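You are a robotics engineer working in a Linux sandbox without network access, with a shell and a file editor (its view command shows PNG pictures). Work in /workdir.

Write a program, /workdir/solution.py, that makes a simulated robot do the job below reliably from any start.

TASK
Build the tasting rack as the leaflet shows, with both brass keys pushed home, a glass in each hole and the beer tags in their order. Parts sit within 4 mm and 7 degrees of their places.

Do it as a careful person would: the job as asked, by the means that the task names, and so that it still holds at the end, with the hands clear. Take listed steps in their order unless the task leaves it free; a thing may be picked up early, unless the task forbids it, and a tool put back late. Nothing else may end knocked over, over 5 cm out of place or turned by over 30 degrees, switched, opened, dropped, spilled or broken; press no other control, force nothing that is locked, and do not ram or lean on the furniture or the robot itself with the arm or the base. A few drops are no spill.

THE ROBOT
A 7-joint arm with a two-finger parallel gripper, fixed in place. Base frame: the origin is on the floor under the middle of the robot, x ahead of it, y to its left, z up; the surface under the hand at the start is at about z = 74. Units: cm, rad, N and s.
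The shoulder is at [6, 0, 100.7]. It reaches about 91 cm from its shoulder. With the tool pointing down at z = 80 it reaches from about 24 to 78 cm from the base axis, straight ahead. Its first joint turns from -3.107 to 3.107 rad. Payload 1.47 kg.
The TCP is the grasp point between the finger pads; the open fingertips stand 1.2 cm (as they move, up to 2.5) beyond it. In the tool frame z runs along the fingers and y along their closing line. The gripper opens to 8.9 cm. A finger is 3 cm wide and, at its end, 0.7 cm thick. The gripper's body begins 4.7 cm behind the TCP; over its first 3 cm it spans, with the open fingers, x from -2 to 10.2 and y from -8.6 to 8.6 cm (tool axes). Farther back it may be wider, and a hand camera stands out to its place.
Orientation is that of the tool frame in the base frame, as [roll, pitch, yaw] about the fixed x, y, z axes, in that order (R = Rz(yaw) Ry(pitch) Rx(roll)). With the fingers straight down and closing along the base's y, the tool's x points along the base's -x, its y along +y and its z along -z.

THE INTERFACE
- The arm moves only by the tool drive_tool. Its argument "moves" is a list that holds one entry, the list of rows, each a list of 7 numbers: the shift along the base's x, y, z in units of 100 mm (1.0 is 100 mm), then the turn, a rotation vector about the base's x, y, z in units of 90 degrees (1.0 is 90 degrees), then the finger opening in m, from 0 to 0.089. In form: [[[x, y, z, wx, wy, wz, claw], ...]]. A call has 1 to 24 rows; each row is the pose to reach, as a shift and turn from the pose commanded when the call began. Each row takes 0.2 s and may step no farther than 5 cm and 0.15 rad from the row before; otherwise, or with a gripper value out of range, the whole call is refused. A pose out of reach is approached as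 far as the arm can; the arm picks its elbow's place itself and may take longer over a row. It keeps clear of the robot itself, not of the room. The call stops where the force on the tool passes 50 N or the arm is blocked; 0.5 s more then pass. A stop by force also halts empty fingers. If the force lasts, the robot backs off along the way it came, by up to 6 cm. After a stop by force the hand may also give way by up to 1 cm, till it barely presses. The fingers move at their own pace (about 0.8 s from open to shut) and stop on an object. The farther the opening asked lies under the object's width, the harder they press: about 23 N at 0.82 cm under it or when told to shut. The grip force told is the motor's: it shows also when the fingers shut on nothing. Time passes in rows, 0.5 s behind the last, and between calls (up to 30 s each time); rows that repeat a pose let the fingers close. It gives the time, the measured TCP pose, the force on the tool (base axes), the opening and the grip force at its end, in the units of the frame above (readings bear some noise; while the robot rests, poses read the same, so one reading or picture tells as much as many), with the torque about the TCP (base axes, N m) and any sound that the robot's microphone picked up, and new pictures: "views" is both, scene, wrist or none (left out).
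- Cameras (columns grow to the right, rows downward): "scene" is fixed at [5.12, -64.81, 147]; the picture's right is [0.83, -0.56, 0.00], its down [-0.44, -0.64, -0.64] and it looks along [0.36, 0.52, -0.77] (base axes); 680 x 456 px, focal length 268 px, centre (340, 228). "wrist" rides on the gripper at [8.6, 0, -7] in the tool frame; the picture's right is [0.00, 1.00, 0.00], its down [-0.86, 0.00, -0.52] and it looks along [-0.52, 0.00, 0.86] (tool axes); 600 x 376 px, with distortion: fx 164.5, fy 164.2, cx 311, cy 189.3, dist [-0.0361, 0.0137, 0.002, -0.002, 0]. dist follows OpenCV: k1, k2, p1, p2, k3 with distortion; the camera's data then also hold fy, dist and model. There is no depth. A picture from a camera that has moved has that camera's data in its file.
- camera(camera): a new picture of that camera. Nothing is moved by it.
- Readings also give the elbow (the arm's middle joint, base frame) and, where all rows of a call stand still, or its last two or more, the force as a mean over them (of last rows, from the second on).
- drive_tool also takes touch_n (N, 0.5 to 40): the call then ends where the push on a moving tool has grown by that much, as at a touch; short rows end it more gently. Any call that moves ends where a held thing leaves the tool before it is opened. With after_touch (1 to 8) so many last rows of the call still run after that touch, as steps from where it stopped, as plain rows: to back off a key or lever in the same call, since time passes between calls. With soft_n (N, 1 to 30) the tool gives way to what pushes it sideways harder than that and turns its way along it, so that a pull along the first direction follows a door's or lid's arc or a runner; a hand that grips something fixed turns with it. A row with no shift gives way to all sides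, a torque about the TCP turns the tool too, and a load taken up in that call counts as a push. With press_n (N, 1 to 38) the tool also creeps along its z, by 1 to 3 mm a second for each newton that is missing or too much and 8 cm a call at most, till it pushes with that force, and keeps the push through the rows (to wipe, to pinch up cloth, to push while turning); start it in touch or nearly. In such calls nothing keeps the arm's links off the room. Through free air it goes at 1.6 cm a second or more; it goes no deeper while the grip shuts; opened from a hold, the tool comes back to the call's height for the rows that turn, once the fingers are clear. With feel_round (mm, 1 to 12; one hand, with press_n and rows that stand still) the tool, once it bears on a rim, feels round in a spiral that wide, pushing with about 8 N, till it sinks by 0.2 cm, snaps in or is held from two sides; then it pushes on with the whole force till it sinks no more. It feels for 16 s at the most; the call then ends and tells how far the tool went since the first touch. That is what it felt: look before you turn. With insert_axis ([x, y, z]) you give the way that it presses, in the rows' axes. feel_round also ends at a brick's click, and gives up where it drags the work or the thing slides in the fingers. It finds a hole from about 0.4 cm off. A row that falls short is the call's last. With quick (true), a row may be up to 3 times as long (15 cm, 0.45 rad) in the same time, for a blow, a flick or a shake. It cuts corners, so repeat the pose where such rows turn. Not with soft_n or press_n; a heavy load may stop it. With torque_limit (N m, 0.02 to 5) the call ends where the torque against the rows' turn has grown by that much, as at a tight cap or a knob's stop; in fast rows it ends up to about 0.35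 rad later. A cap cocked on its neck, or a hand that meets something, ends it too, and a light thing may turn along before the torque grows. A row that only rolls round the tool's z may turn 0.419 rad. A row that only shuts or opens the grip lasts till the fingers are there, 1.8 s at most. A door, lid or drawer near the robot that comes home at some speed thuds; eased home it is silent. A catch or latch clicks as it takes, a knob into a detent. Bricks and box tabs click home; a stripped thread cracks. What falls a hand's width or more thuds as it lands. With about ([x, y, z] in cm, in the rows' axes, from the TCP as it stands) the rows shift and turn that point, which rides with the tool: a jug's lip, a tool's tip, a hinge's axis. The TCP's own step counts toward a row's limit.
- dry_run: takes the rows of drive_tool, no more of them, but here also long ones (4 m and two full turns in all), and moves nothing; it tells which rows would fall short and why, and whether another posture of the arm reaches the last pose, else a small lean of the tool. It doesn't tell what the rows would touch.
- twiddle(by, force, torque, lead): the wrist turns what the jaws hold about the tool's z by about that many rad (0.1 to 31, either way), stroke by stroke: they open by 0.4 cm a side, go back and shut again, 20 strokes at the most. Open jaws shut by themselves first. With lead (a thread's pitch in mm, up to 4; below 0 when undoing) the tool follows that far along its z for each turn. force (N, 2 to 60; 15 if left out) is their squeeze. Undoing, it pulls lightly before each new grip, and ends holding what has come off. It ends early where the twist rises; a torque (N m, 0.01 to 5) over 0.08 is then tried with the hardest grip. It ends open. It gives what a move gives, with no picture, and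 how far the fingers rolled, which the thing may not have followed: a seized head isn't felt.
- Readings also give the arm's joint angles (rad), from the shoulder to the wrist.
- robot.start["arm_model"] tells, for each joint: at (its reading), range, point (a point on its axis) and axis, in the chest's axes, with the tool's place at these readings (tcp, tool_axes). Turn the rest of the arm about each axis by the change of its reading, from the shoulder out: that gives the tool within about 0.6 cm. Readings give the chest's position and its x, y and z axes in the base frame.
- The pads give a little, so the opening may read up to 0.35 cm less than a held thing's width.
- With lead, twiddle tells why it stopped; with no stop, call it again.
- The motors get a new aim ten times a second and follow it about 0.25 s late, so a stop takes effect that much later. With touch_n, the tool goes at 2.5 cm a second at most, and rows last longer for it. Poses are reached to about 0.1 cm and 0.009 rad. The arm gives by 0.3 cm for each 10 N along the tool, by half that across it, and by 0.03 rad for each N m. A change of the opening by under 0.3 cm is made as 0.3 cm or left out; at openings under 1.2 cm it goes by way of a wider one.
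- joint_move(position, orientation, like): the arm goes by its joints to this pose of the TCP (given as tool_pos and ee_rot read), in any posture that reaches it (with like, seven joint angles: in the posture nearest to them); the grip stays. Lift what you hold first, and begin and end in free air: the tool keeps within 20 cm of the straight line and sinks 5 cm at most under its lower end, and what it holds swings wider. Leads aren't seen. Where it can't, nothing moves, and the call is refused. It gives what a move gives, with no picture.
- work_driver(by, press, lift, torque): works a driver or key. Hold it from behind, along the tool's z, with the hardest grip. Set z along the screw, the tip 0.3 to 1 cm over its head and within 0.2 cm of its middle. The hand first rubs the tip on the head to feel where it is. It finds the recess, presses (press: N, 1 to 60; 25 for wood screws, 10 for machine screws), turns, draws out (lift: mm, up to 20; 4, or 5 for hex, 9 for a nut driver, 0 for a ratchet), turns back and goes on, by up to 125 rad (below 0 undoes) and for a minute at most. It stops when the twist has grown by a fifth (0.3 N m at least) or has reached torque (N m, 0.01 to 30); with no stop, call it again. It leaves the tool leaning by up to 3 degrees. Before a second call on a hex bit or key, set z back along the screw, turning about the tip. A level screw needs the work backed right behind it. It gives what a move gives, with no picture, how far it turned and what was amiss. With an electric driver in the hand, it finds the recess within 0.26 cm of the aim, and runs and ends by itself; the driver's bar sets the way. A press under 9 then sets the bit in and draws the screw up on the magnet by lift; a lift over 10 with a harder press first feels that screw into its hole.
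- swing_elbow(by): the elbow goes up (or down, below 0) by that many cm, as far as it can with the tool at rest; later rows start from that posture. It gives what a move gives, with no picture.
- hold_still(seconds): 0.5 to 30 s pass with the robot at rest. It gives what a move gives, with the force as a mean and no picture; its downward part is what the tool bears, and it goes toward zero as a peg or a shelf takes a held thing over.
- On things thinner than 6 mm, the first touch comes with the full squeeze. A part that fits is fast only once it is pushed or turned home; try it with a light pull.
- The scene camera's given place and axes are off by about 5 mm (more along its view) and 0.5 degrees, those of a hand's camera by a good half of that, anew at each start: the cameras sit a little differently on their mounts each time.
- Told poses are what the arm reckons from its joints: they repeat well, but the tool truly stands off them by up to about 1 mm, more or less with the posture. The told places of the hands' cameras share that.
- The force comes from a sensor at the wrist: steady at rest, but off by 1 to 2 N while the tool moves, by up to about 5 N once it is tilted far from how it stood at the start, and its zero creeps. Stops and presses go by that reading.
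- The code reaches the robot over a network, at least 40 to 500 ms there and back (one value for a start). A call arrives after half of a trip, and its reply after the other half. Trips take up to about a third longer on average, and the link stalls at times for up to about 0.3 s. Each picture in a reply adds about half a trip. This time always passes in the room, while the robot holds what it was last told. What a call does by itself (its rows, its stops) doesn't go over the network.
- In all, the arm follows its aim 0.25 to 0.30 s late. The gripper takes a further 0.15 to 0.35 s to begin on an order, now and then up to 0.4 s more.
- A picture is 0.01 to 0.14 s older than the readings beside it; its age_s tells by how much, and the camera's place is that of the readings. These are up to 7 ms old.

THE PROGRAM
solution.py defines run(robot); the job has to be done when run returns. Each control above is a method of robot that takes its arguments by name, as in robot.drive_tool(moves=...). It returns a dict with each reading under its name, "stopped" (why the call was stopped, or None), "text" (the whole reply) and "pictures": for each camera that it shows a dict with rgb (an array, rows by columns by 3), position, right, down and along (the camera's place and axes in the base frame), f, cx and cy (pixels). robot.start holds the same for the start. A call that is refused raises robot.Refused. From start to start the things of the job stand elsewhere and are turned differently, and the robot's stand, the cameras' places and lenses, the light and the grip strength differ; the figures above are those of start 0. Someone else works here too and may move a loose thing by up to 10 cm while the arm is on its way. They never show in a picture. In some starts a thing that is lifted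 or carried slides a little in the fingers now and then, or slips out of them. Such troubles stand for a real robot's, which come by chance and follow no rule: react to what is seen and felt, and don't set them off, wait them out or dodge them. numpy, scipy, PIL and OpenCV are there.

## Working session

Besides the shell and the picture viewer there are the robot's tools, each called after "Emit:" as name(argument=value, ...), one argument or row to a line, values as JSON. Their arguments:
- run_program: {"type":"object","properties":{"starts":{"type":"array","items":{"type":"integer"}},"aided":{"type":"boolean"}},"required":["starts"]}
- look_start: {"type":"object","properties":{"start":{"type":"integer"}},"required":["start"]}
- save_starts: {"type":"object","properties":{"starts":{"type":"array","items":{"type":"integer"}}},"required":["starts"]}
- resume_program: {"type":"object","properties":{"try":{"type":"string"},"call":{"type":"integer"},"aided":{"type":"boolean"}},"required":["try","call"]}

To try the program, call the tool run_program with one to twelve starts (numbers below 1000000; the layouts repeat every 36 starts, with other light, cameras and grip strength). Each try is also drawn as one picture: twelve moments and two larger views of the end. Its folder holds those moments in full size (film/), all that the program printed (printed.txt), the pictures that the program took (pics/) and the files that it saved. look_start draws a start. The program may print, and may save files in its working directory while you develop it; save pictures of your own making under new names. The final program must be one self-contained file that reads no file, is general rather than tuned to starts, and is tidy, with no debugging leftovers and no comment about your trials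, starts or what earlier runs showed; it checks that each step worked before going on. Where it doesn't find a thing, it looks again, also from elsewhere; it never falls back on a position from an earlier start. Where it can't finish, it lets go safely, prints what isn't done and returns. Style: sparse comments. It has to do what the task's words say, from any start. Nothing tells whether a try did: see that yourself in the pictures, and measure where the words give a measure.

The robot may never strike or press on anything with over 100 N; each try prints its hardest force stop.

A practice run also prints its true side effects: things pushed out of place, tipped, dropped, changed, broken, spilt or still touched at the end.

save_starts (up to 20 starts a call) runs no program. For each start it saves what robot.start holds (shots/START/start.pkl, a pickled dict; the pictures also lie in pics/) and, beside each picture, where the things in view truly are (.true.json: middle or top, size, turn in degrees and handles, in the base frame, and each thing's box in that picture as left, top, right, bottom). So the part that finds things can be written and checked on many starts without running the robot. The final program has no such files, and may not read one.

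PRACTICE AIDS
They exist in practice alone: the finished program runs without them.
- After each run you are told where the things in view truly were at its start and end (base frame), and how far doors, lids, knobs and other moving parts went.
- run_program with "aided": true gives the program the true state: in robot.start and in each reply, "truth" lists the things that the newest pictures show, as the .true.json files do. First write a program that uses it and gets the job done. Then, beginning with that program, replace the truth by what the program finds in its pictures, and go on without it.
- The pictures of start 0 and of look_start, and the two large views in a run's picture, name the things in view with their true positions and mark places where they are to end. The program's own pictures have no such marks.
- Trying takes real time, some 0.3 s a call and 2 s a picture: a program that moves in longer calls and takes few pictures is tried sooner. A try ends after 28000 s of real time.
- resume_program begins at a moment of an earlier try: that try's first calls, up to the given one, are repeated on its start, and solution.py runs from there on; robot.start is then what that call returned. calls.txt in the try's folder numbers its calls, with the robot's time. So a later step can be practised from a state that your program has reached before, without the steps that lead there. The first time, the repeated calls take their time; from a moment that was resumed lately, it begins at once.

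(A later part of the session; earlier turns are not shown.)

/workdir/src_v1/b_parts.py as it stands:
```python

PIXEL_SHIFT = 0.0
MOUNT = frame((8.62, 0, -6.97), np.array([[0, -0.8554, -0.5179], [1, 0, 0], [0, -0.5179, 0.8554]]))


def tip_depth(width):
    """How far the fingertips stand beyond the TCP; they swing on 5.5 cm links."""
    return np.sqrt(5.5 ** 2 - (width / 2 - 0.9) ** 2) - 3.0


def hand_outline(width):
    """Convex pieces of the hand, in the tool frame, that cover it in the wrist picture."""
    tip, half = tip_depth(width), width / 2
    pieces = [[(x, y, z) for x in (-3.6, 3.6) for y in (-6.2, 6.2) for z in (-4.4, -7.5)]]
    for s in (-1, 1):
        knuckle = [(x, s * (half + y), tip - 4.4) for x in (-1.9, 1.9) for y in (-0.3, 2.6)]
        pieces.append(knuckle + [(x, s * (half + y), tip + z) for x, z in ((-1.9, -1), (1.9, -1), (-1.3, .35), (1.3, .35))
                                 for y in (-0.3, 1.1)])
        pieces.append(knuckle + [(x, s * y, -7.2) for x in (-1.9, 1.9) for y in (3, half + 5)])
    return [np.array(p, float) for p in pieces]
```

```bash
cd /workdir; cat src/b_parts.py | head -5; cat src/c_fit.py src/c2_shapes.py
```

```text
MOUNT = frame((8.62, 0, -6.97), np.array([[0, -0.8554, -0.5179], [1, 0, 0], [0, -0.5179, 0.8554]]))


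def tip_depth(width):


def skin(lo, hi, step):
    """Points on the faces of a box."""
    grid = np.stack(np.meshgrid(*[np.linspace(a, b, int((b - a) / step) + 2) for a, b in zip(lo, hi)]), -1).reshape(-1, 3)
    return grid[(np.isclose(grid, lo) | np.isclose(grid, hi)).any(1)]


def glass_radius(height):
    return 1.95 + 0.65 * height / 9.5


class Shape:
    """A part as sampled edges, each with its two faces, and as boxes that hide what is behind."""

    def __init__(self, step):
        self.step, self.rows, self.boxes, self.round = step, [], [], False

    def edge(self, a, b, n1, n2, w1, w2, rim=0.12):
        a, b = np.array(a, float), np.array(b, float)
        length = norm(b - a)
        rim = min(rim, length / 3)
        count = max(2, int(length / self.step))
        for s in np.linspace(rim, length - rim, count):
            self.rows.append([*(a + (b - a) * s / length), *unit(b - a), *n1, *n2, w1, w2])
        return self

    def box(self, lo, hi, skip=(), solid=True):
        """skip names the faces whose edges are left out, such as 'z-'."""
        ends = np.array([lo, hi], float)
        size = ends[1] - ends[0]
        for k, i, j in ((0, 1, 2), (1, 0, 2), (2, 0, 1)):
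            for si, sj in itertools.product((0, 1), repeat=2):
                if "xyz"[i] + "-+"[si] in skip or "xyz"[j] + "-+"[sj] in skip:
                    continue
                a, b = ends.copy()
                a[i] = b[i] = ends[si, i]
                a[j] = b[j] = ends[sj, j]
                self.edge(a, b, np.eye(3)[i] * (2 * si - 1), np.eye(3)[j] * (2 * sj - 1), size[j], size[i])
        if solid:
            self.boxes.append(ends)
        return self

    def slot(self, x, y, z, dx, dy):
        for s in (-1, 1):
            self.edge((x - dx / 2, y + s * dy / 2, z), (x + dx / 2, y + s * dy / 2, z), Z, Z, 9, 9)
            self.edge((x + s * dx / 2, y - dy / 2, z), (x + s * dx / 2, y + dy / 2, z), Z, Z, 9, 9)
        return self

    def ring(self, x, y, z, r):
        for a in np.linspace(0, 2 * np.pi, int(2 * np.pi * r / self.step), endpoint=False):
            c, s = np.cos(a), np.sin(a)
            self.rows.append([x + r * c, y + r * s, z, -s, c, 0, *Z, *Z, 9, 9])
        return self

    def done(self):
        self.P, self.T, self.N1, self.N2, self.W = np.split(np.array(self.rows), [3, 6, 9, 12], axis=1)
        self.skin = self.surface(1.5)
        self.middle, self.size = (self.skin.min(0) + self.skin.max(0)) / 2, norm(np.ptp(self.skin, axis=0))
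        return self

    def surface(self, step, inset=0.0):
        points = np.vstack([skin(lo + inset, hi - inset, step) for lo, hi in self.boxes])
        if self.round:
            points[:, :2] = unit(points[:, :2]) * (glass_radius(points[:, 2:]) - inset)
        return points


def hidden(P, solids):
    """Which points lie behind one of the (pose, box) solids; all in the camera's frame."""
    out = np.zeros(len(P), bool)
    for T, (lo, hi) in solids:
        back = inv(T)
        eye = back[:3, 3]
        d = apply(back, P) - eye
        d[np.abs(d) < 1e-9] = 1e-9
        a, b = (lo - eye) / d, (hi - eye) / d
        enter, leave = np.minimum(a, b).max(1), np.maximum(a, b).min(1)
        out |= (enter < np.minimum(leave, 1)) & (leave > 0)
    return out


def solids_of(shape, T, grow=0.0):
    return [(T, box + np.array([[-grow], [grow]])) for box in shape.boxes]


class View:
    """One picture. told is the camera's pose as the robot gives it."""

    def __init__(self, pic, width=None):
        self.rgb = np.asarray(pic["rgb"], np.float32)
        self.told = frame(pic["position"], Rotation.from_matrix(
            np.array([pic["right"], pic["down"], pic["along"]]).T).as_matrix())
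        self.pose = self.told
        self.f = np.array([pic["f"], pic.get("fy", pic["f"])])
        self.c = np.array([pic["cx"], pic["cy"]])
        self.dist = np.array(pic.get("dist", np.zeros(5)), float)
        self.free = np.ones(self.rgb.shape[:2], np.uint8)
        self.on_hand = width is not None
        if self.on_hand:
            self.mask_hand(width)

    def pixels(self, P):
        z = np.maximum(P[:, 2], 0.05)
        x, y = np.clip(P[:, 0] / z, -3, 3), np.clip(P[:, 1] / z, -3, 3)
        k1, k2, p1, p2, k3 = self.dist
        r2 = x * x + y * y
        g = 1 + r2 * (k1 + r2 * (k2 + r2 * k3))
        return self.c + self.f * np.stack([x * g + 2 * p1 * x * y + p2 * (r2 + 2 * x * x),
                                           y * g + p1 * (r2 + 2 * y * y) + 2 * p2 * x * y], -1)

    def rays(self, uv):
        K = np.array([[self.f[0], 0, self.c[0]], [0, self.f[1], self.c[1]], [0, 0, 1]])
        xy = cv2.undistortPointsIter(np.asarray(uv, float).reshape(-1, 1, 2), K, self.dist, None, None, (3, 30, 1e-8))
        return unit(np.c_[xy.reshape(-1, 2), np.ones(len(xy))])

    def mask_hand(self, width):
        for corners in hand_outline(width):
            uv = self.pixels(apply(inv(MOUNT), corners))
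            cv2.fillConvexPoly(self.free, cv2.convexHull(np.round(uv).astype(np.int32)), 0)

    def shows(self, uv, margin=3):
        h, w = self.free.shape
        u, v = np.round(uv).astype(int).T
        inside = (u >= margin) & (u < w - margin) & (v >= margin) & (v < h - margin)
        return inside & (self.free[np.clip(v, 0, h - 1), np.clip(u, 0, w - 1)] > 0)

    def sample(self, uv, image=None):
        uv = uv.astype(np.float32)
        return cv2.remap(self.rgb if image is None else image.astype(np.float32), uv[..., 0], uv[..., 1],
                         cv2.INTER_CUBIC if image is None else cv2.INTER_LINEAR, borderMode=cv2.BORDER_REPLICATE)

    def at(self, points, image):
        """The image's values at points of the room, and which of the points are in view."""
        P = apply(inv(self.pose), points.reshape(-1, 3))
        uv, shape = self.pixels(P), points.shape[:-1]
        seen = self.shows(uv) & (P[:, 2] > 0.42 * norm(P))
        return self.sample(uv.reshape(-1, shape[-1], 2), image).reshape(shape + image.shape[2:]), seen.reshape(shape)


def visible_edges(view, shape, T, solids, masked=True):
    """The edge samples that should show clearly: their indices, pixels and image normals."""
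    P, R = apply(T, shape.P), T[:3, :3]
    sight = unit(P)
    facing = np.stack([-(sight * (n @ R.T)).sum(1) for n in (shape.N1, shape.N2)], 1)
    breadth = facing * shape.W * view.f[0] / norm(P)[:, None]
    sliver = (breadth > 0.4) & (breadth < 2.5)
    uv = view.pixels(P)
    along = view.pixels(P + 0.01 * shape.T @ R.T) - uv
    ok = (breadth.max(1) > 2.5) & ~sliver.any(1) & (sight[:, 2] > 0.42)
    ok &= norm(along) > 0.002 * view.f[0] / norm(P)
    ok &= view.shows(uv) if masked else (uv > 3).all(1) & (uv < np.array(view.free.shape[::-1]) - 4).all(1)
    idx = np.flatnonzero(ok)
    idx = idx[~hidden(P[idx], solids_of(shape, T, -0.03) + solids)]
    along = unit(along[idx])
    return idx, uv[idx], np.c_[-along[:, 1], along[:, 0]]


def seek_edges(view, uv, normal, reach):
    """How far along each normal the likeliest edge lies, and its contrast."""
    s = np.arange(-reach - 1.5, reach + 1.51, 0.25)
    side = np.c_[normal[:, 1], -normal[:, 0]]
    line = uv[:, None] + s[None, :, None] * normal[:, None]
    profile = sum(view.sample(line + k * side[:, None]) for k in (-1, 0, 1)) / 3
    level = profile.mean(2)
    slope = norm(profile[:, 6:] - profile[:, :-6]) / np.sqrt(40 + level.mean(1, keepdims=True))
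    s = s[3:-3]
    peak = (slope[:, 1:-1] >= slope[:, :-2]) & (slope[:, 1:-1] > slope[:, 2:])
    score = peak * np.sqrt(slope[:, 1:-1]) * np.exp(-0.5 * (s[1:-1] / (0.8 * reach + 0.5)) ** 2)
    k, rows = score.argmax(1) + 1, np.arange(len(uv))
    a, b, c = (slope[rows, k + d] for d in (-1, 0, 1))
    offset = s[k] + 0.125 * (a - c) / np.minimum(a - 2 * b + c, -1e-6)
    return offset, b * (score.max(1) > 0)


class Sight:
    """A shape in a view; place maps the unknowns to its pose in the camera's frame."""

    def __init__(self, view, shape, place, solids=(), masked=True):
        self.view, self.shape, self.place, self.solids, self.masked = view, shape, place, list(solids), masked


class Fit:
    """Least squares of model edges against picture edges, with a prior of the given spread about zero."""

    def __init__(self, sights, spread, reaches=(5, 3, 2, 1.5, 1.5), x=None):
        self.sights, self.spread = sights, np.array(spread, float)
        self.x = np.zeros(len(spread)) if x is None else np.array(x, float)
        for reach in reaches:
            self.step(reach)

    def step(self, reach):
        J, r, w, self.detail = [np.zeros((0, len(self.x)))], [[]], [[]], []
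        for s in self.sights:
            T = s.place(self.x)
            idx, uv, normal = visible_edges(s.view, s.shape, T, s.solids, s.masked)
            if not len(idx):
                continue
            offset, contrast = seek_edges(s.view, uv, normal, reach)
            jac = np.zeros((len(idx), len(self.x)))
            for k, d in enumerate(np.eye(len(self.x)) * 1e-4):
                moved = s.place(self.x + d)
                if not np.array_equal(moved, T):
                    jac[:, k] = ((s.view.pixels(apply(moved, s.shape.P[idx])) - uv) * normal).sum(1) / 1e-4
            J.append(jac)
            r.append(offset)
            w.append(np.clip((contrast - 0.5) / 2.0, 0, 1))
            self.detail.append((s, idx, uv, normal, offset, w[-1]))
        J, r, w = np.vstack(J), np.concatenate(r), np.concatenate(w)
        prior, dx = 1 / self.spread ** 2, np.zeros(len(self.x))
        for scale in np.geomspace(reach, max(0.35, reach / 5), 6):
            weight = w / (1 + ((r - J @ dx) / scale) ** 2) ** 2
            dx = np.linalg.solve((J.T * weight) @ J + np.diag(prior), (J.T * weight) @ r - prior * self.x)
        self.x = self.x + dx
        self.matches = int(((np.abs(r - J @ dx) < 0.7) & (w > 0.1)).sum())
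        self.samples, self.share = len(r), self.matches / max(len(r), 1)


def paddle_shape():
    s = Shape(0.6).box((-19.6, -6, -2.1), (19.6, 6, 0), skip=["z-"])
    s.boxes.append(np.array([(19.6, -1.9, -2.1), (26.2, 1.9, 0)]))
    s.step = 0.25
    for x in (-LEG_X, LEG_X):
        s.slot(x, ROW_Y, 0, 1.3, 3.7)
    for x in PLACES_X:
        s.slot(x, TAG_Y, 0, 4.7, 0.8)
    return s.done()


def deck_shape():
    s = Shape(0.6).box((-19.8, -3, -1.2), (19.8, 3, 0), skip=["z-"])
    s.step = 0.25
    for x in (-LEG_X, LEG_X):
        s.slot(x, 0, 0, 1.34, 3.1)
    s.step = 0.5
    for x in PLACES_X:
        s.ring(x, 0, 0, 2.44)
    return s.done()


def leg_shape():
    s = Shape(0.2).box((-0.6, -2.8, 0), (0.6, 2.8, 3.8))
    s.box((-0.6, -1.5, 3.8), (0.6, 1.5, 7.1), skip=["z-", "z+"])
    s.box((-0.45, -1.35, 7.1), (0.45, 1.35, 7.55), skip=["z-"])
    s.box((-0.6, -1.8, -1.05), (0.6, 1.8, 0), skip=["z+"])
    return s.done()


def key_shape():
    s = Shape(0.12).box((0.35, -0.7, 0), (1.75, 0.7, 1.9))
    s.box((-1.45, -0.4, 0), (0.35, 0.4, 0.8), skip=["x-", "x+"])
    s.boxes[-1][0, 0] = -1.75
    return s.done()


def glass_shape():
    s = Shape(0.4).ring(0, 0, GLASS_HEIGHT, 2.5)
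    s.boxes, s.round = [np.array([(-2.6, -2.6, 0), (2.6, 2.6, GLASS_HEIGHT)])], True
    return s.done()


def leaflet_shape():
    s = Shape(1.0).box((-21, 0, 0), (21, 26, 0.01), skip=["z-", "y+"])
    s.boxes = [np.array([(-21, 0, -0.6), (21, 31, 0)])]
    return s.done()


LEG_X, ROW_Y, TAG_Y, PLACES_X = 17.4, 2.0, -4.4, 6.2 * np.arange(-2, 3)
GLASS_HEIGHT, LEAFLET_LEAN = 9.5, frame((0, 0, 0.25), turn(X * np.pi / 3))
PADDLE, DECK, LEG, KEY, GLASS, LEAFLET = paddle_shape(), deck_shape(), leg_shape(), key_shape(), glass_shape(), leaflet_shape()
BLOCK = Shape(0.6).box((-7, -10, -1.6), (7, 10, 0), skip=["z-"]).done()
TAG = Shape(0.15).box((-2.3, -0.35, 0), (2.3, 0.35, 4.2)).done()
```

```bash
cd /workdir; cat src/f_find.py src/f2_hull.py
```

```text
TABLE = 74.0


def ramp(v, zero, one):
    return np.clip((v - zero) / (one - zero), 0, 1)


def tints(rgb):
    """Warmth, greenness and brightness, on log scales."""
    r, g, b = np.moveaxis(np.log(np.maximum(rgb, 0) + 8), -1, 0)
    return np.stack([r - b, g - (r + b) / 2, (r + g + b) / 3], -1)


def table_tint(views):
    """The table is the bluest broad surface in front of the robot."""
    spots = np.array([(x, y, TABLE) for x in range(25, 80, 2) for y in range(-50, 60, 2)], float)
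    found = np.vstack([t[seen] for t, seen in (v.at(spots, tints(v.rgb)) for v in views)])
    return np.median(found[np.abs(found[:, 0] - np.percentile(found[:, 0], 12)) < 0.1], 0)


def is_table(t):
    return ramp(np.abs(t[..., 0]), 0.25, 0.12)


def is_wood(t):
    return ramp(t[..., 0], 0.5, 0.7) * ramp(t[..., 2], -0.6, -0.3)


def is_white(t):
    return ramp(np.abs(t[..., 0] - 0.36), 0.24, 0.14) * ramp(t[..., 2], -0.15, 0.1)


def is_brass(t):
    return ramp(t[..., 0], 0.25, 0.65) * ramp(t[..., 1], 0.0, 0.08)


class Plan:
    """A level grid over the table, onto which the views are laid."""

    def __init__(self, z, cell, lo=(-5, -80), hi=(110, 100)):
        x, y = np.meshgrid(np.arange(lo[0], hi[0], cell), np.arange(lo[1], hi[1], cell))
        self.cell, self.points = cell, np.stack([x, y, np.full_like(x, z)], -1)

    def lay(self, view, image):
        return view.at(self.points, image)

    def mean(self, views, feature):
        layers = [self.lay(v, feature(v.tint)) for v in views]
        return sum(m * seen for m, seen in layers) / np.maximum(sum(seen * 1.0 for _, seen in layers), 1)

    def peaks(self, score, apart, floor, count):
        """Grid indices of the best separate maxima."""
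        score, found = score.copy(), []
        while len(found) < count and score.max() > floor:
            at = np.unravel_index(score.argmax(), score.shape)
            found.append(at)
            score[norm(self.points - self.points[at]) < apart] = -np.inf
        return found

    def match(self, layer, pattern, yaws, count=3):
        """Poses at which the pattern, a weight for each (x, y), agrees best with the layer."""
        span = np.arange(-int(30 / self.cell), int(30 / self.cell) + 1) * self.cell
        x, y = np.meshgrid(span, span)
        best, best_yaw = np.full(layer.shape, -1.0), np.zeros(layer.shape)
        for yaw in yaws:
            kernel = pattern(x * np.cos(yaw) + y * np.sin(yaw), y * np.cos(yaw) - x * np.sin(yaw))
            score = cv2.filter2D(layer.astype(np.float32), -1, (kernel / np.abs(kernel).sum()).astype(np.float32),
                                 borderType=cv2.BORDER_CONSTANT)
            best_yaw[score > best], best = yaw, np.maximum(score, best)
        return [(best[at], flat(*self.points[at], best_yaw[at])) for at in self.peaks(best, 6, 0.3, count)]


def within(x, y, x0, x1, y0, y1):
    return ((x > x0) & (x < x1) & (y > y0) & (y < y1)) * 1.0


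def paddle_pattern(x, y):
    inside = np.maximum(within(x, y, -19.6, 19.6, -6, 6), 2 * within(x, y, 19.6, 26, -1.7, 1.7))
    return inside - 1.5 * (inside == 0) * within(x, y, -25, 28, -8, 8)


def deck_pattern(x, y):
    inside = within(x, y, -19.8, 19.8, -3, 3)
    holes = (np.hypot(wrap(x, 6.2), y) < 2.44) & (np.abs(x) < 15)
    return inside * ~holes * 2 - 0.7 * holes - (inside == 0) * within(x, y, -22.5, 22.5, -5, 5)


def block_pattern(x, y):
    inside = within(x, y, -7, 7, -10, 10)
    return inside * (1 - 0.7 * within(x, y, -5.5, 5.5, -8.5, 8.5)) - (inside == 0) * within(x, y, -9.5, 9.5, -12.5, 12.5)


def leaflet_pattern(x, y):
    return within(x, y, -21, 21, 0, 4) - within(x, y, -23, 23, -3, 0) - 3 * within(np.abs(x), y, 22.5, 25.5, -2, 1.5)


def degrees(first, last, step=3):
    return np.radians(np.arange(first, last, step))


def spot_paddle(views):
    plan = Plan(TABLE + 2.1, 0.5)
    return plan.match(plan.mean(views, lambda t: is_wood(t) - is_table(t)), paddle_pattern, degrees(0, 360))


def spot_deck(views):
    plan = Plan(TABLE + 1.2, 0.5)
    return plan.match(plan.mean(views, lambda t: is_wood(t) - is_table(t)), deck_pattern, degrees(0, 180))


def deck_outline(x, y):
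    rings = np.where(np.abs(x) < 15.5, np.abs(np.hypot(wrap(x, 6.2), y) - 2.44), 9)
    return (np.minimum(np.abs(np.maximum(np.abs(x) - 19.8, np.abs(y) - 3)), rings) < 0.2) * 1.0


def is_edge(t):
    t = cv2.GaussianBlur(t, (0, 0), 1.0)
    return ramp(np.hypot(norm(cv2.Sobel(t, -1, 1, 0)), norm(cv2.Sobel(t, -1, 0, 1))), 0.1, 0.6)


def spot_fallen_deck(views, spot, yaw):
    """On the paddle the deck shows only by its edges."""
    plans = [Plan(TABLE + height, 0.25, spot - 31, spot + 31) for height in (1.2, 3.3, 5.5, 7.1, 10.8)]
    return [pose for plan in plans for _, pose in plan.match(plan.mean(views, is_edge), deck_outline, yaw + degrees(-30, 31, 2), 2)]


def spot_block(views):
    plan = Plan(TABLE + 1.6, 0.5)
    return plan.match(plan.mean(views, lambda t: is_white(t) - is_table(t)), block_pattern, degrees(0, 180))


def spot_leaflet(views):
    plan = Plan(TABLE + 0.3, 0.5)
    found = plan.match(plan.mean(views, lambda t: is_white(t) - is_table(t)), leaflet_pattern, degrees(-180, 0, 2))
    return [(score, pose @ LEAFLET_LEAN) for score, pose in found]


def spot_glasses(views, plan, count):
    """Glasses show as thin bright rings at the height of their rims."""
    span = np.arange(-int(3 / plan.cell), int(3 / plan.cell) + 1) * plan.cell
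    x, y = np.meshgrid(span, span)
    ring = np.exp(-0.5 * ((np.hypot(x, y) - 2.48) / 0.15) ** 2).astype(np.float32)
    total = weight = 0
    for view in views:
        layer, seen = plan.lay(view, np.log(view.rgb.min(2) + 8))
        disc = cv2.getStructuringElement(cv2.MORPH_ELLIPSE, (int(1.3 / plan.cell) | 1,) * 2)
        ridge = ramp(cv2.morphologyEx(layer, cv2.MORPH_TOPHAT, disc), 0.04, 0.25) * seen
        cover = cv2.filter2D(seen.astype(np.float32), -1, ring / ring.sum())
        inner = cv2.filter2D(ridge, -1, (np.hypot(x, y) < 1.8) / (np.hypot(x, y) < 1.8).sum())
        total += (cv2.filter2D(ridge, -1, ring / ring.sum()) - 0.7 * inner) * (cover > 0.6)
        weight += cover * (cover > 0.6)
    score = total / np.maximum(weight, 1.3 if len(views) > 1 else 0.8)
    return [(score[at], frame(plan.points[at] - Z * GLASS_HEIGHT)) for at in plan.peaks(score, 4.5, 0.2, count)]


def rim_near(view, pose):
    """The best rim within a centimetre of where a standing glass is thought to be."""
    pos = pose[:3, 3]
    rims = spot_glasses([view], Plan(pos[2] + GLASS_HEIGHT, 0.08, pos - 4.4, pos + 4.4), 3)
    return next(((score, frame(p[:3, 3], pose[:3, :3])) for score, p in rims if norm(p[:3, 3] - pos) < 1), (0, pose))


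class Thing:
    """base is what it stands in; last is where it was when it got lost; sure, that a search has borne its pose out."""

    def __init__(self, name, shape, pose=None):
        self.name, self.shape, self.pose, self.base = name, shape, pose, None
        self.last, self.sure = None, False

    @property
    def pos(self):
        return self.pose[:3, 3]

    @property
    def middle(self):
        return apply(self.pose, self.shape.middle)

    @property
    def upright(self):
        return self.pose[2, 2] > 0.995

    def lose(self, why):
        self.last, self.pose, self.base = self.pose, None, None
        return Trouble(f"the {self.name} {why}")


def solids_in(view, things, grow=0.0):
    return [s for t in things for s in solids_of(t.shape, inv(view.pose) @ t.pose, grow)]


class Blob:
    """The pixels round a spot, for comparing a colour's outline with that of a shape."""

    def __init__(self, views, centre, radius, feature, others):
        self.patches = []
        span = np.linspace(-radius, radius, 29)
        disc = np.array([(a, b) for a in span for b in span if np.hypot(a, b) <= radius])
        for view in views:
            ahead = centre - view.pose[:3, 3]
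            right = unit(np.cross(ahead, view.pose[:3, 1]))
            points = centre + disc[:, :1] * right + disc[:, 1:] * unit(np.cross(ahead, right))
            value, seen = view.at(points, view.tint)
            far = apply(inv(view.pose), points) * 1.6
            seen &= ~hidden(far, solids_in(view, others, 0.25))
            if seen.mean() > 0.3 and is_table(value[seen]).mean() > 0.3:
                self.patches.append((inv(view.pose), far[seen], feature(value[seen]), min(1, 25 / norm(ahead))))

    def overlap(self, shape, pose):
        both = either = 0
        for back, far, value, weight in self.patches:
            inside = hidden(far, solids_of(shape, back @ pose))
            both += weight * value[inside].sum()
            either += weight * (inside.sum() + value[~inside].sum())
        return both / max(either, 30)

    def best(self, shape, poses):
        """Slides and turns the likeliest of the poses over the table until the outlines agree."""
        found = []
        for score, pose in sorted(((self.overlap(shape, p), p) for p in poses), key=lambda c: -c[0])[:4]:
            for step in (0.4, 0.4, 0.2, 0.2, 0.1, 0.1):
                for dx, dy, yaw in np.r_[np.eye(3), -np.eye(3)] * (step, step, step / 2):
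                    other = frame(pose[:3, 3] + (dx, dy, 0), turn(Z * yaw) @ pose[:3, :3])
                    score, pose = max((score, pose), (self.overlap(shape, other), other), key=lambda c: c[0])
            found.append((score, pose))
        return max(found, key=lambda c: c[0])


def key_at(views, spot, others):
    blob = Blob(views, np.r_[spot[:2], TABLE + 0.8], 3.2, is_brass, others)
    return blob.best(KEY, [flat(*spot[:2], TABLE, yaw) @ frame((-0.5, 0, 0)) for yaw in degrees(0, 360, 20)])


def spot_keys(views, others, plan, count):
    """Keys are small brass blobs with bare table round them."""
    obstacles = Obstacles(others)
    free = np.array([obstacles.nearest(row) > 0.5 for row in plan.points])
    brass = (plan.mean(views, is_brass) * free).astype(np.float32)
    busy = (plan.mean(views, lambda t: 1 - is_table(t)) * free).astype(np.float32)
    near, wide = (cv2.GaussianBlur(m, (0, 0), s / plan.cell) for m, s in ((brass, 0.7), (busy, 3.0)))
    spots = [plan.points[at] for at in plan.peaks(near - wide, 3, 0.1, count + 3)]
    return sorted((key_at(views, spot, others) for spot in spots), key=lambda c: -c[0])


class Obstacles:
    """The boxes of some things, for measuring distances to them."""

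    def __init__(self, things):
        rows = [(inv(t.pose), lo, hi, t.shape.round) for t in things for lo, hi in t.shape.boxes]
        self.back, self.lo, self.hi, self.round = (np.array(column) for column in zip(*rows))

    def distances(self, points, boxes=slice(None)):
        """Signed distances, a row for each box."""
        back, hi, cylinder = self.back[boxes], self.hi[boxes, :, None], self.round[boxes]
        local = back[:, :3, :3] @ points.T + back[:, :3, 3:]
        d = np.maximum(self.lo[boxes, :, None] - local, local - hi)
        d[cylinder, 0], d[cylinder, 1] = np.hypot(local[cylinder, 0], local[cylinder, 1]) - hi[cylinder, 0], -9
        return np.sqrt((np.maximum(d, 0) ** 2).sum(1)) + np.minimum(d.max(1), 0)

    def nearest(self, points):
        return self.distances(points).min(0)

    def clearance(self, T, cloud, most):
        near = self.distances(apply(T, cloud.centres)) < most + 2.6
        if not near.any():
            return most
        return min(most, self.distances(apply(T, cloud.points[near.any(0)[cloud.index]]), near.any(1)).min())


def is_yellow(t):
    shine = ramp(t[..., 2], 0.4, 0.55)
    return ramp(t[..., 1] - 0.15 * t[..., 0] + 0.06 * shine, -0.045, 0.02) * ramp(t[..., 0] + 0.2 * shine, 0.35, 0.6)


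COLOURS = {
    "key": is_yellow,
    "wheat tag": is_yellow,
    "leg": lambda t: ramp(0.1 * t[..., 0] - t[..., 1], 0.05, 0.085) * ramp(t[..., 0], 0.25, 0.45) * ramp(t[..., 2], 0.1, -0.1),
    "glass": lambda t: np.maximum(ramp(t[..., 1], 0.015, 0.04) * ramp(t[..., 0], 0.55, 0.4), ramp(t[..., 2], 0.5, 0.65)),
    "pilsner tag": lambda t: ramp(-t[..., 0] - 0.6 * np.minimum(t[..., 2], 0), 0.15, 0.32) * ramp(t[..., 0], 0.25, 0.15),
    "pale ale tag": lambda t: ramp(t[..., 0] - 0.25 * t[..., 2], 1.0, 1.2) * ramp(t[..., 1], 0.06, 0.12),
    "amber tag": lambda t: ramp(t[..., 1], -0.05, -0.12),
    "stout tag": lambda t: ramp(t[..., 0], 0.15, 0.24) * ramp(t[..., 0] + 0.4 * t[..., 2], 0.4, 0.25) * ramp(t[..., 2], -0.15, -0.35)}
SIDES = [turn(v) for v in (X * 0, X * np.pi, X * np.pi / 2, -X * np.pi / 2, Y * np.pi / 2, -Y * np.pi / 2)]


class Hull:
    """A grid of cells above the table, each with the votes of all views that it is filled by a thing of one colour."""

    def __init__(self, views, thing, others, centre, half, cell):
        self.cell, self.corner = cell, np.r_[centre[:2] - half, TABLE - cell / 2]
        self.shape, self.grains = thing.shape, thing.shape.surface(thing.shape.size / 11, 0.15) - thing.shape.middle
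        counts = (int(2 * half / cell),) * 2 + (int(min(15, centre[2] - TABLE + half) / cell),)
        self.points = self.corner + cell * np.moveaxis(np.indices(counts), 0, -1)
        cells, self.votes = self.points.reshape(-1, 3), np.zeros(counts)
        near = [t for t in others if t.shape is not GLASS and Obstacles([t]).nearest(centre[None])[0] < half + 12]
        for view in views:
            mask = COLOURS[thing.name](cv2.GaussianBlur(view.tint, (0, 0), 0.6)).astype(np.float32)
            gaps = np.ones((9, 9) if thing.shape in (TAG, GLASS) else (3, 3), np.uint8)
            value, seen = view.at(self.points, cv2.morphologyEx(mask, cv2.MORPH_CLOSE, gaps))
            P = apply(inv(view.pose), cells)
            covered, alike = np.zeros((2, len(P)), bool)
            covered[seen.ravel()] = hidden(P[seen.ravel()], solids_in(view, near, 0.05))
            likely = (seen & (value > 0.3)).ravel()
            alike[likely] = hidden(P[likely] * 4, solids_in(view, [t for t in others if t.shape.size < 12], 0.15))
            self.votes += (value - 0.65) * seen * ~(covered | alike).reshape(counts) / len(views)
        apart = Obstacles(near).nearest(cells).reshape(counts) if near else np.full(counts, 99.0)
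        self.votes[apart < -cell] = -0.65
        self.afloat = np.minimum(apart, self.points[..., 2] - TABLE) > 0.5 * self.shape.size

    def likeliest(self, count):
        """Separate spots with many votes, at which a part could be resting on something."""
        blurred = ndimage.gaussian_filter(np.maximum(self.votes, 0), 0.15 * self.shape.size / self.cell, mode="constant") * ~self.afloat
        for _ in range(count):
            spot = self.points.reshape(-1, 3)[blurred.argmax()]
            blurred[norm(self.points - spot) < 0.6 * self.shape.size] = 0
            yield spot

    def rate(self, turns, middles):
        at = (np.einsum("nij,pj->inp", turns, self.grains) + (middles - self.corner).T[..., None]) / self.cell
        return ndimage.map_coordinates(self.votes, at, order=1, cval=-0.65).mean(1) - 0.004 * (middles[:, 2] - TABLE)

    def poses(self, spot, tilting, count=8):
        """Shakes many copies of the shape till they lie in the cells with most votes; gives the best distinct ones."""
        random, size = np.random.default_rng(0), self.shape.size
        turns = np.array([turn(Z * yaw) @ side for side in SIDES for yaw in degrees(0, 360, 12)])
        middles = spot + random.normal(size=(len(turns), 3)) * 0.05 * size
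        scores = self.rate(turns, middles)
        for step in np.geomspace(0.12, 0.005, 120):
            moved = middles + random.normal(size=middles.shape) * step * size / 2
            turned = Rotation.from_rotvec(random.normal(size=middles.shape) * step * np.array([tilting, tilting, 1])).as_matrix() @ turns
            rated = self.rate(turned, moved)
            better = rated > scores
            turns[better], middles[better], scores[better] = turned[better], moved[better], rated[better]
        found = []
        for k in np.argsort(-scores):
            pose = frame(middles[k], turns[k]) @ frame(-self.shape.middle)
            if len(found) < count and all(gap(pose, other)[1] > 0.6 for other in found):
                found.append(pose)
        return found


def levelled(shape, pose):
    """The pose, laid exactly flat on what bears it if it nearly is so."""
    ups, near = ([Z, unit(np.array([0, GLASS_HEIGHT, 0.65]))], 0.99) if shape is GLASS else ([side[2] for side in SIDES], 0.998)
    up = pose[:3, :3] @ max(ups, key=lambda up: up @ pose[2, :3])
    if up[2] < near:
        return pose
    pose = frame(apply(pose, shape.middle), turn(np.cross(up, Z)) @ pose[:3, :3]) @ frame(-shape.middle)
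    drop = min(apply(pose, shape.skin)[:, 2].min() - TABLE - np.array([0, 1.2, 1.6, 2.1, 7.1]), key=abs)
    return shifted(pose, -Z * drop * (abs(drop) < 0.35))


def lettering(views, pose, others):
    """How streaky a tag is in its upper half, against the lower."""
    total = 0
    for view in views:
        eye = apply(inv(pose), view.pose[:3, 3]) - TAG.middle
        face = apply(pose, [[(x, 0.35 * np.sign(eye[1]), z) for x in np.linspace(-1.7, 1.7, 24)] for z in np.linspace(0.8, 3.4, 14)])
        value, seen = view.at(face, view.rgb.mean(2))
        seen &= ~hidden(apply(inv(view.pose), face.reshape(-1, 3)), solids_in(view, others, -0.03)).reshape(seen.shape)
        seen &= seen[::-1]
        streaks = np.minimum(np.abs(value[:, 2:] - 2 * value[:, 1:-1] + value[:, :-2]), 25) * (seen[:, 2:] & seen[:, :-2])
        total += (streaks[8:].mean() - streaks[:6].mean()) * eye[1] ** 2 / norm(eye) ** 3
    return total


def oriented(shape, pose, views, others):
    """Of the poses with the same outline, the one that the grips are made for."""
    if shape is GLASS:
        return pose @ flat(0, 0, 0, np.arctan2(-pose[2, 0], pose[2, 1]))
    if shape is TAG and lettering(views, pose, others) + 0.02 * pose[2, 2] < 0:
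        return pose @ frame(2 * TAG.middle, SIDES[1])
    return pose
```

```bash
cd /workdir; cat x_slip.py devlog.py verdict.py dev.py show.py; ls runs/016_start3
```

```text
_head_for = Hand.head_for
DROP = {"p": 0.5, "done": set(), "rng": None}


def _dropping(self, goal, opening=None):
    thing, arm = self.table.held, self.arm
    if DROP["rng"] is None:
        DROP["rng"] = np.random.default_rng(int(abs(arm.robot.start["tool_pos"][0]) * 100) + 1)
    rng = DROP["rng"]
    if thing is None or thing in DROP["done"]:
        return _head_for(self, goal, opening)
    DROP["done"].add(thing)
    if rng.random() > DROP["p"] * (0.6 if thing.shape is GLASS else 1):
        return _head_for(self, goal, opening)
    points = np.vstack([hand_points(round(arm.width, 1)), apply(self.in_hand, thing.shape.skin)])
    poses = self.planner.route(arm.aim, goal, Cloud(points), Obstacles(self.table.others())) + [goal] * 4
    k = int(rng.integers(0, min(12, len(poses) - 3)))
    held = arm.opening
    rows = [[*(T - arm.aim)[:3, 3] / 10, *turn_of(T @ inv(arm.aim)) / (np.pi / 2), (held if i < k else self.grip.hold.loose) / 100] for i, T in enumerate(poses[:k + 4])]
    arm.note(arm.robot.drive_tool(moves=[np.array(rows).tolist()]))
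    arm.aim, arm.aim_known, arm.opening = arm.tool, False, self.grip.hold.loose
    thing.pose, self.table.held = arm.tool @ self.in_hand, None
    log("DROP", thing.name, k, len(poses), thing.pos)
    raise thing.lose("was dropped")


Hand.head_for = _dropping


class Logged:
    def __init__(self, robot):
        import time
        self.r, self.start, self.Refused, self.log, self.n = robot, robot.start, robot.Refused, [], 0
        self.f = open("log.pkl", "wb")
        self.put("start", {}, robot.start, 0)

    def put(self, name, kw, out, dt):
        import pickle
        pickle.dump((self.n, name, kw, out, dt), self.f)
        self.f.flush()

    def __getattr__(self, name):
        import time
        def call(**kw):
            t = time.time()
            out = getattr(self.r, name)(**kw)
            self.n += 1
            self.put(name, kw, out, time.time() - t)
            return out
        return call


LOG = {}


def log(*a):
    if a[0] == "dump":
        import pickle
        with open("dumps.pkl", "ab") as f:
            return pickle.dump((LOG["robot"].n,) + a[1:], f)
    if "f" not in LOG:
        LOG["f"] = open("notes.txt", "w")
    with np.printoptions(precision=3, suppress=True, linewidth=200):
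        print(LOG["robot"].n if "robot" in LOG else 0, *[round(x, 3) if isinstance(x, float) else x for x in a], file=LOG["f"], flush=True)


_run = run


def run(robot):
    robot = Logged(robot); LOG["robot"] = robot
    _run(robot)


def log_state(table):
    return [(t.pose, t.base and t.base.name, t.last) for t in table.all], table.top
exec(open('/workdir/dev.py').read())
def final_truth(run):
    L=readlog(run); out={}
    for n,name,kw,o,dt in L[-4:]:
        for t in o.get('truth',[]):
            lst=out.setdefault(t['name'],[])
            lst[:]=[u for u in lst if norm(np.array(u['centre'])-t['centre'])>1]+[t]
    return out,L
def verdict(run):
    T,L=final_truth(run)
    if 'flight paddle' not in T: return 'no truth'
    P=inv(tpose(T['flight paddle'][0],76.1,-3.3)); py=T['flight paddle'][0]['yaw']
    want=[('rack leg',(x,2,3.25),180) for x in(-17.4,17.4)]+[('glass deck',(0,2,4.4),180)]+[('brass key',(x,2,5.95),180) for x in(-17.65,17.65)]
    want+=[(b+' tag',(x,-4.4,1.0),180) for b,x in zip(TAG_TINTS,PLACES_X)]+[('flight glass',(x,2,4.75),1) for x in PLACES_X]
    bad=[];worst=0
    for nm,p,per in want:
        c=[(norm(apply(P,t['centre'])-p),t) for t in T.get(nm,[])]
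        if not c: bad.append(nm+' unseen'); continue
        d,t=min(c,key=lambda c:c[0]); worst=max(worst,d)
        if d>.38 or t['tilt']>5 or abs(wrap(t['yaw']-py,per))>5: bad.append('%s %.2f t%d'%(nm,d,t['tilt']))
    return 'worst %.2f %s t=%.0f'%(worst,bad or 'OK',[o['time_s'] for _,_,_,o,_ in L if 'time_s' in o][-1])
if __name__=='__main__':
  for r in sys.argv[1:]:
    for d in sorted(glob.glob(f'runs/{r}*')): print(d[5:],verdict(d[5:]),flush=True)
import json,pickle,glob,os,sys
for _f in ('a_base','b_parts','c_fit','c2_shapes','d_kin','e_arm','f_find','f2_hull','g_plan','h_table','i_grips','j_hand','k_build'):
    exec(open(f'/workdir/src/{_f}.py').read())
def loadpic(path):
    c=json.load(open(path+'.json')); c['rgb']=cv2.imread(path+'.png')[:,:,::-1].copy(); return c
def draw(fit,zoom=3,crop=True,only=None):
    ims={}
    for s,idx,uv,n,off,w in fit.detail:
        if id(s.view) not in ims:
            im=s.view.rgb[:,:,::-1].astype(np.uint8).copy()
            cs,_=cv2.findContours(1-s.view.free,cv2.RETR_LIST,cv2.CHAIN_APPROX_NONE); cv2.drawContours(im,cs,-1,(255,0,255),1)
            ims[id(s.view)]=[cv2.resize(im,None,fx=zoom,fy=zoom,interpolation=cv2.INTER_CUBIC),[]]
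        im,pts=ims[id(s.view)]
        for p,o,ww in zip(uv,off,w):
            q=(p+.5)*zoom-.5; pts.append(q)
            cv2.circle(im,tuple(np.round(q*16).astype(int)),12,(0,255,0) if abs(o)<.7 and ww>.1 else (0,0,255),-1,cv2.LINE_AA,4)
    out=[]
    for im,pts in ims.values():
        if crop:
            lo=np.maximum(np.min(pts,0)-15*zoom,0).astype(int); hi=(np.max(pts,0)+15*zoom).astype(int); im=im[lo[1]:hi[1],lo[0]:hi[0]]
        out.append(im)
    return out
def sheet(ims,path='v/a.png',W=1900):
    rows=[];cur=[];w=0
    for im in ims:
        im=im[:,:W]
        if w+im.shape[1]>W: rows.append(cur);cur=[];w=0
        cur.append(im);w+=im.shape[1]
    rows.append(cur)
    R=[]
    for r in rows:
        h=max(i.shape[0] for i in r); x=np.hstack([np.pad(i,((0,h-i.shape[0]),(0,0),(0,0))) for i in r]); R.append(x)
    W=max(x.shape[1] for x in R)
    cv2.imwrite('/workdir/'+path,np.vstack([np.pad(x,((0,0),(0,W-x.shape[1]),(0,0))) for x in R]))
np.set_printoptions(precision=3,suppress=True,linewidth=170)
def readlog(d):
    out=[]
    with open(glob.glob(f'/workdir/runs/{d}*/log.pkl')[0],'rb') as f:
        while True:
            try: out.append(pickle.load(f))
            except Exception: return out
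def tool_of(o): return frame(o['tool_pos'],Rotation.from_euler('xyz',o['ee_rot']).as_matrix())
def readlog(d):
    out=[]
    p=f'/workdir/runs/{d}/log.pkl'
    if not os.path.exists(p): p=sorted(glob.glob(f'/workdir/runs/{d}*/log.pkl'))[0]
    with open(p,'rb') as f:
        while True:
            try: out.append(pickle.load(f))
            except Exception: return out
def pics_of(L,cam='wrist'): return {n:o['pictures'][cam] for n,name,kw,o,dt in L if isinstance(o,dict) and cam in (o.get('pictures') or {})}
def bgr(p,z=1,box=None):
    im=np.array(p['rgb'] if isinstance(p,dict) else p.rgb)[:,:,::-1].astype(np.uint8)
    if box: im=im[box[1]:box[3],box[0]:box[2]]
    return cv2.resize(im,None,fx=z,fy=z,interpolation=cv2.INTER_CUBIC)
def label(im,t):
    im=im.copy(); cv2.putText(im,str(t),(4,16),0,.55,(0,0,255),2); return im
def dimfit(items,x0,spread,reaches=(4,3,2,1.5,1.5,1.2)):
    """items: (view, shape_fn(x), place(x), solids(x), masked)"""
    x=np.array(x0,float); x0=x.copy(); prior=1/np.array(spread,float)**2
    for reach in reaches:
        J,r,w,det=[],[],[],[]; cache={}
        def sh(fn,k):
            if (fn,k) not in cache: cache[fn,k]=fn(x+(np.eye(len(x))[k]*1e-5 if k>=0 else 0))
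            return cache[fn,k]
        for v,fn,pl,so,ma in items:
            s=sh(fn,-1); T=pl(x); idx,uv,n=visible_edges(v,s,T,so(x),ma)
            if not len(idx): continue
            off,con=seek_edges(v,uv,n,reach); jac=np.zeros((len(idx),len(x)))
            for k in range(len(x)):
                s2=sh(fn,k)
                if len(s2.P)!=len(s.P): s2=s
                jac[:,k]=((v.pixels(apply(pl(x+np.eye(len(x))[k]*1e-5),s2.P[idx]))-uv)*n).sum(1)/1e-5
            J.append(jac); r.append(off); w.append(np.clip((con-.5)/2,0,1)); det.append((Sight(v,s,None),idx,uv,n,off,w[-1]))
        J,r,w=np.vstack(J),np.concatenate(r),np.concatenate(w); dx=np.zeros(len(x))
        for sc in np.geomspace(reach,max(.35,reach/5),6):
            W=w/(1+((r-J@dx)/sc)**2)**2; H=(J.T*W)@J+np.diag(prior); dx=np.linalg.solve(H,(J.T*W)@r-prior*(x-x0))
        x=x+dx
    class F: pass
    f=F(); f.x=x; f.detail=det; f.error=np.sqrt(np.diag(np.linalg.inv(H))); f.share=((np.abs(r-J@dx)<.7)&(w>.1)).mean(); return f
def calib(V,Tp,Td):
    mk=lambda v,T,o:(lambda x: inv(v.told@nudge(x[:6]))@T@flat(x[o],x[o+1],x[6],x[o+2]))
    S=[Sight(v,PADDLE,mk(v,Tp,7)) for v in V]+[Sight(v,DECK,mk(v,Td,10)) for v in V]
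    f=Fit(S,[.3]*3+[.008]*3+[.05]+[1,1,.1]*2,reaches=(5,4,3,2,1.5,1.5))
    for v in V: v.pose=v.told@nudge(f.x[:6])
    return f
def tr(L,name): return [t for t in L[0][3]['truth'] if t['name']==name]
def tpose(t,z,dx=0): return flat(t['centre'][0],t['centre'][1],z,np.radians(t['yaw']))@frame((dx,0,0))
def survey(s):
    L=readlog(f'008_start{s}'); V=[View(p,8.89) for p in pics_of(L).values()]
    from tab import truth
    T=truth(s)
    for t in L[0][3]['truth']:
        if not any(np.allclose(t['centre'],u['centre'],atol=.15) for u in T.get(t['name'],[])): T.setdefault(t['name'],[]).append(t)
    calib(V,tpose(T['flight paddle'][0],76.1,-3.3),tpose(T['glass deck'][0],75.2))
    return L,V,T
def cached():
    D=pickle.load(open('/workdir/survey.pkl','rb')); out={}
    base=pics_of(readlog('008_start0'))[2]
    for s,(V,T) in D.items():
        W=[]
        for rgb,told,pose in V:
            v=View(dict(base,rgb=rgb),8.89); v.told,v.pose=told,pose; W.append(v)
        t0=table_tint(W[1:3])
        for v in W: v.tint=tints(v.rgb)-t0
        out[s]=(W,T)
    return out
def log(*a): pass
def dumps(run):
    out=[]
    with open(f'/workdir/runs/{run}/dumps.pkl','rb') as f:
        while True:
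            try: out.append(pickle.load(f))
            except Exception: return out
def drops(run):
    base=next(iter(pics_of(readlog(run)).values())); out=[]; L={n:o for n,_,_,o,_ in readlog(run)}
    for n,kind,*d in dumps(run):
        if kind!='drop': continue
        name,idx,dropped,state,V,tint,truth,where=d; W=[]
        for rgb,told,pose in V:
            v=View(dict(base,rgb=rgb),8.89); v.told,v.pose=told,pose; v.tint=tints(v.rgb)-tint; W.append(v)
        table=Table()
        for t,(nm,pose,bs) in zip(table.all,state): t.pose=pose; t.base={'paddle':table.paddle,'block':table.block}.get(bs)
        tn={'key':'brass key','leg':'rack leg','deck':'glass deck','glass':'flight glass'}.get(name,name)
        c=[t for t in L[n]['truth'] if t['name']==tn]
        out.append((name,table,table.all[idx],dropped,W,min(c,key=lambda t:norm(np.array(t['centre'][:2])-dropped[:2,3])) if c else None,where))
    return out
class Stop(BaseException): pass
class Fake:
    Refused=type('Refused',(Exception,),{})
    def __init__(s,run,last): s.L=readlog(run); s.start=s.L[0][3]; s.n=0; s.last=last
    def __getattr__(s,name):
        def call(**kw):
            s.n+=1
            if s.n>s.last: raise Stop
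            assert s.L[s.n][1]==name,(s.n,name,s.L[s.n][1]); return s.L[s.n][3]
        return call
def state_of(table): return [(t.pose,t.base and t.base.name,t.last) for t in table.all],table.top
def table_of(state):
    table=Table(); table.top=state[1]
    for t,(pose,bs,last) in zip(table.all,state[0]): t.pose,t.last=pose,last; t.base={'paddle':table.paddle,'block':table.block}.get(bs)
    return table
def views_of(run,V,tint):
    P=pics_of(readlog(run)); out=[]
    for told,pose in V:
        p=min(P.values(),key=lambda p:norm(np.array(p['position'])-told[:3,3])+norm(np.array(p['right'])-told[:3,0]))
        v=View(p,8.89); v.pose=pose; v.tint=tints(v.rgb)-tint; out.append(v)
    return out
def searches(run):
    L={n:o for n,_,_,o,_ in readlog(run)}
    for n,kind,*d in dumps(run):
        if kind=='search':
            idx,spot,state,V,tint=d; table=table_of(state); thing=table.all[idx]
            tn={'key':'brass key','leg':'rack leg','deck':'glass deck','glass':'flight glass'}.get(thing.name,thing.name)
            known=[o.middle for o in table.others(thing) if o.name==thing.name]
            c=[t for m in range(n-8,n+1) for t in L[m].get('truth',[]) if t['name']==tn and all(norm(k-t['centre'])>1.5 for k in known)]
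            yield n,table,thing,views_of(run,V,tint),spot,c[-1] if c else None
log_state=state_of
exec(open('dev.py').read())
def show(run,a,b,names=(),text=False):
    L=readlog(run); P=None; last={}
    for n,name,kw,o,dt in L:
        if not isinstance(o,dict): continue
        for t in o.get('truth',[]):
            if t['name']=='flight paddle': P=tpose(t,76.1,-3.3)
        s=[]
        for t in o.get('truth',[]):
            if any(x in t['name'] for x in names):
                k=(t['name'],tuple(t['centre']),t['yaw'],t['tilt'])
                if k not in last: s.append('%s %s y%.0f t%.0f'%(t['name'].split()[-1],t['centre'],t['yaw'],t['tilt'])); last[k]=1
        if a<=n<=b and name=='camera': print(n,'cam',s or '')
        elif a<=n<=b:
            opt={k:v for k,v in kw.items() if k not in('moves','like','position','orientation','camera')}
            print(n,name[:5],len(kw['moves'][0]) if 'moves' in kw else '',opt or '','t%.0f'%o['time_s'],o['tool_pos'],o['ee_rot'],'F',o['wrist_force'],'w',o['gripper_width'],(o['stopped'] or '')[:90],s or '',o.get('sound') or '')
            if text: print('    ',o['joint angles'],o['text'].split('\n')[-1][:300])
if __name__=='__main__': show(sys.argv[1],int(sys.argv[2]),int(sys.argv[3]),sys.argv[4].split(',') if len(sys.argv)>4 else (),len(sys.argv)>5)
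calls.txt
dumps.pkl
film
film.png
log.pkl
notes.txt
pics
printed.txt
solution.py
```

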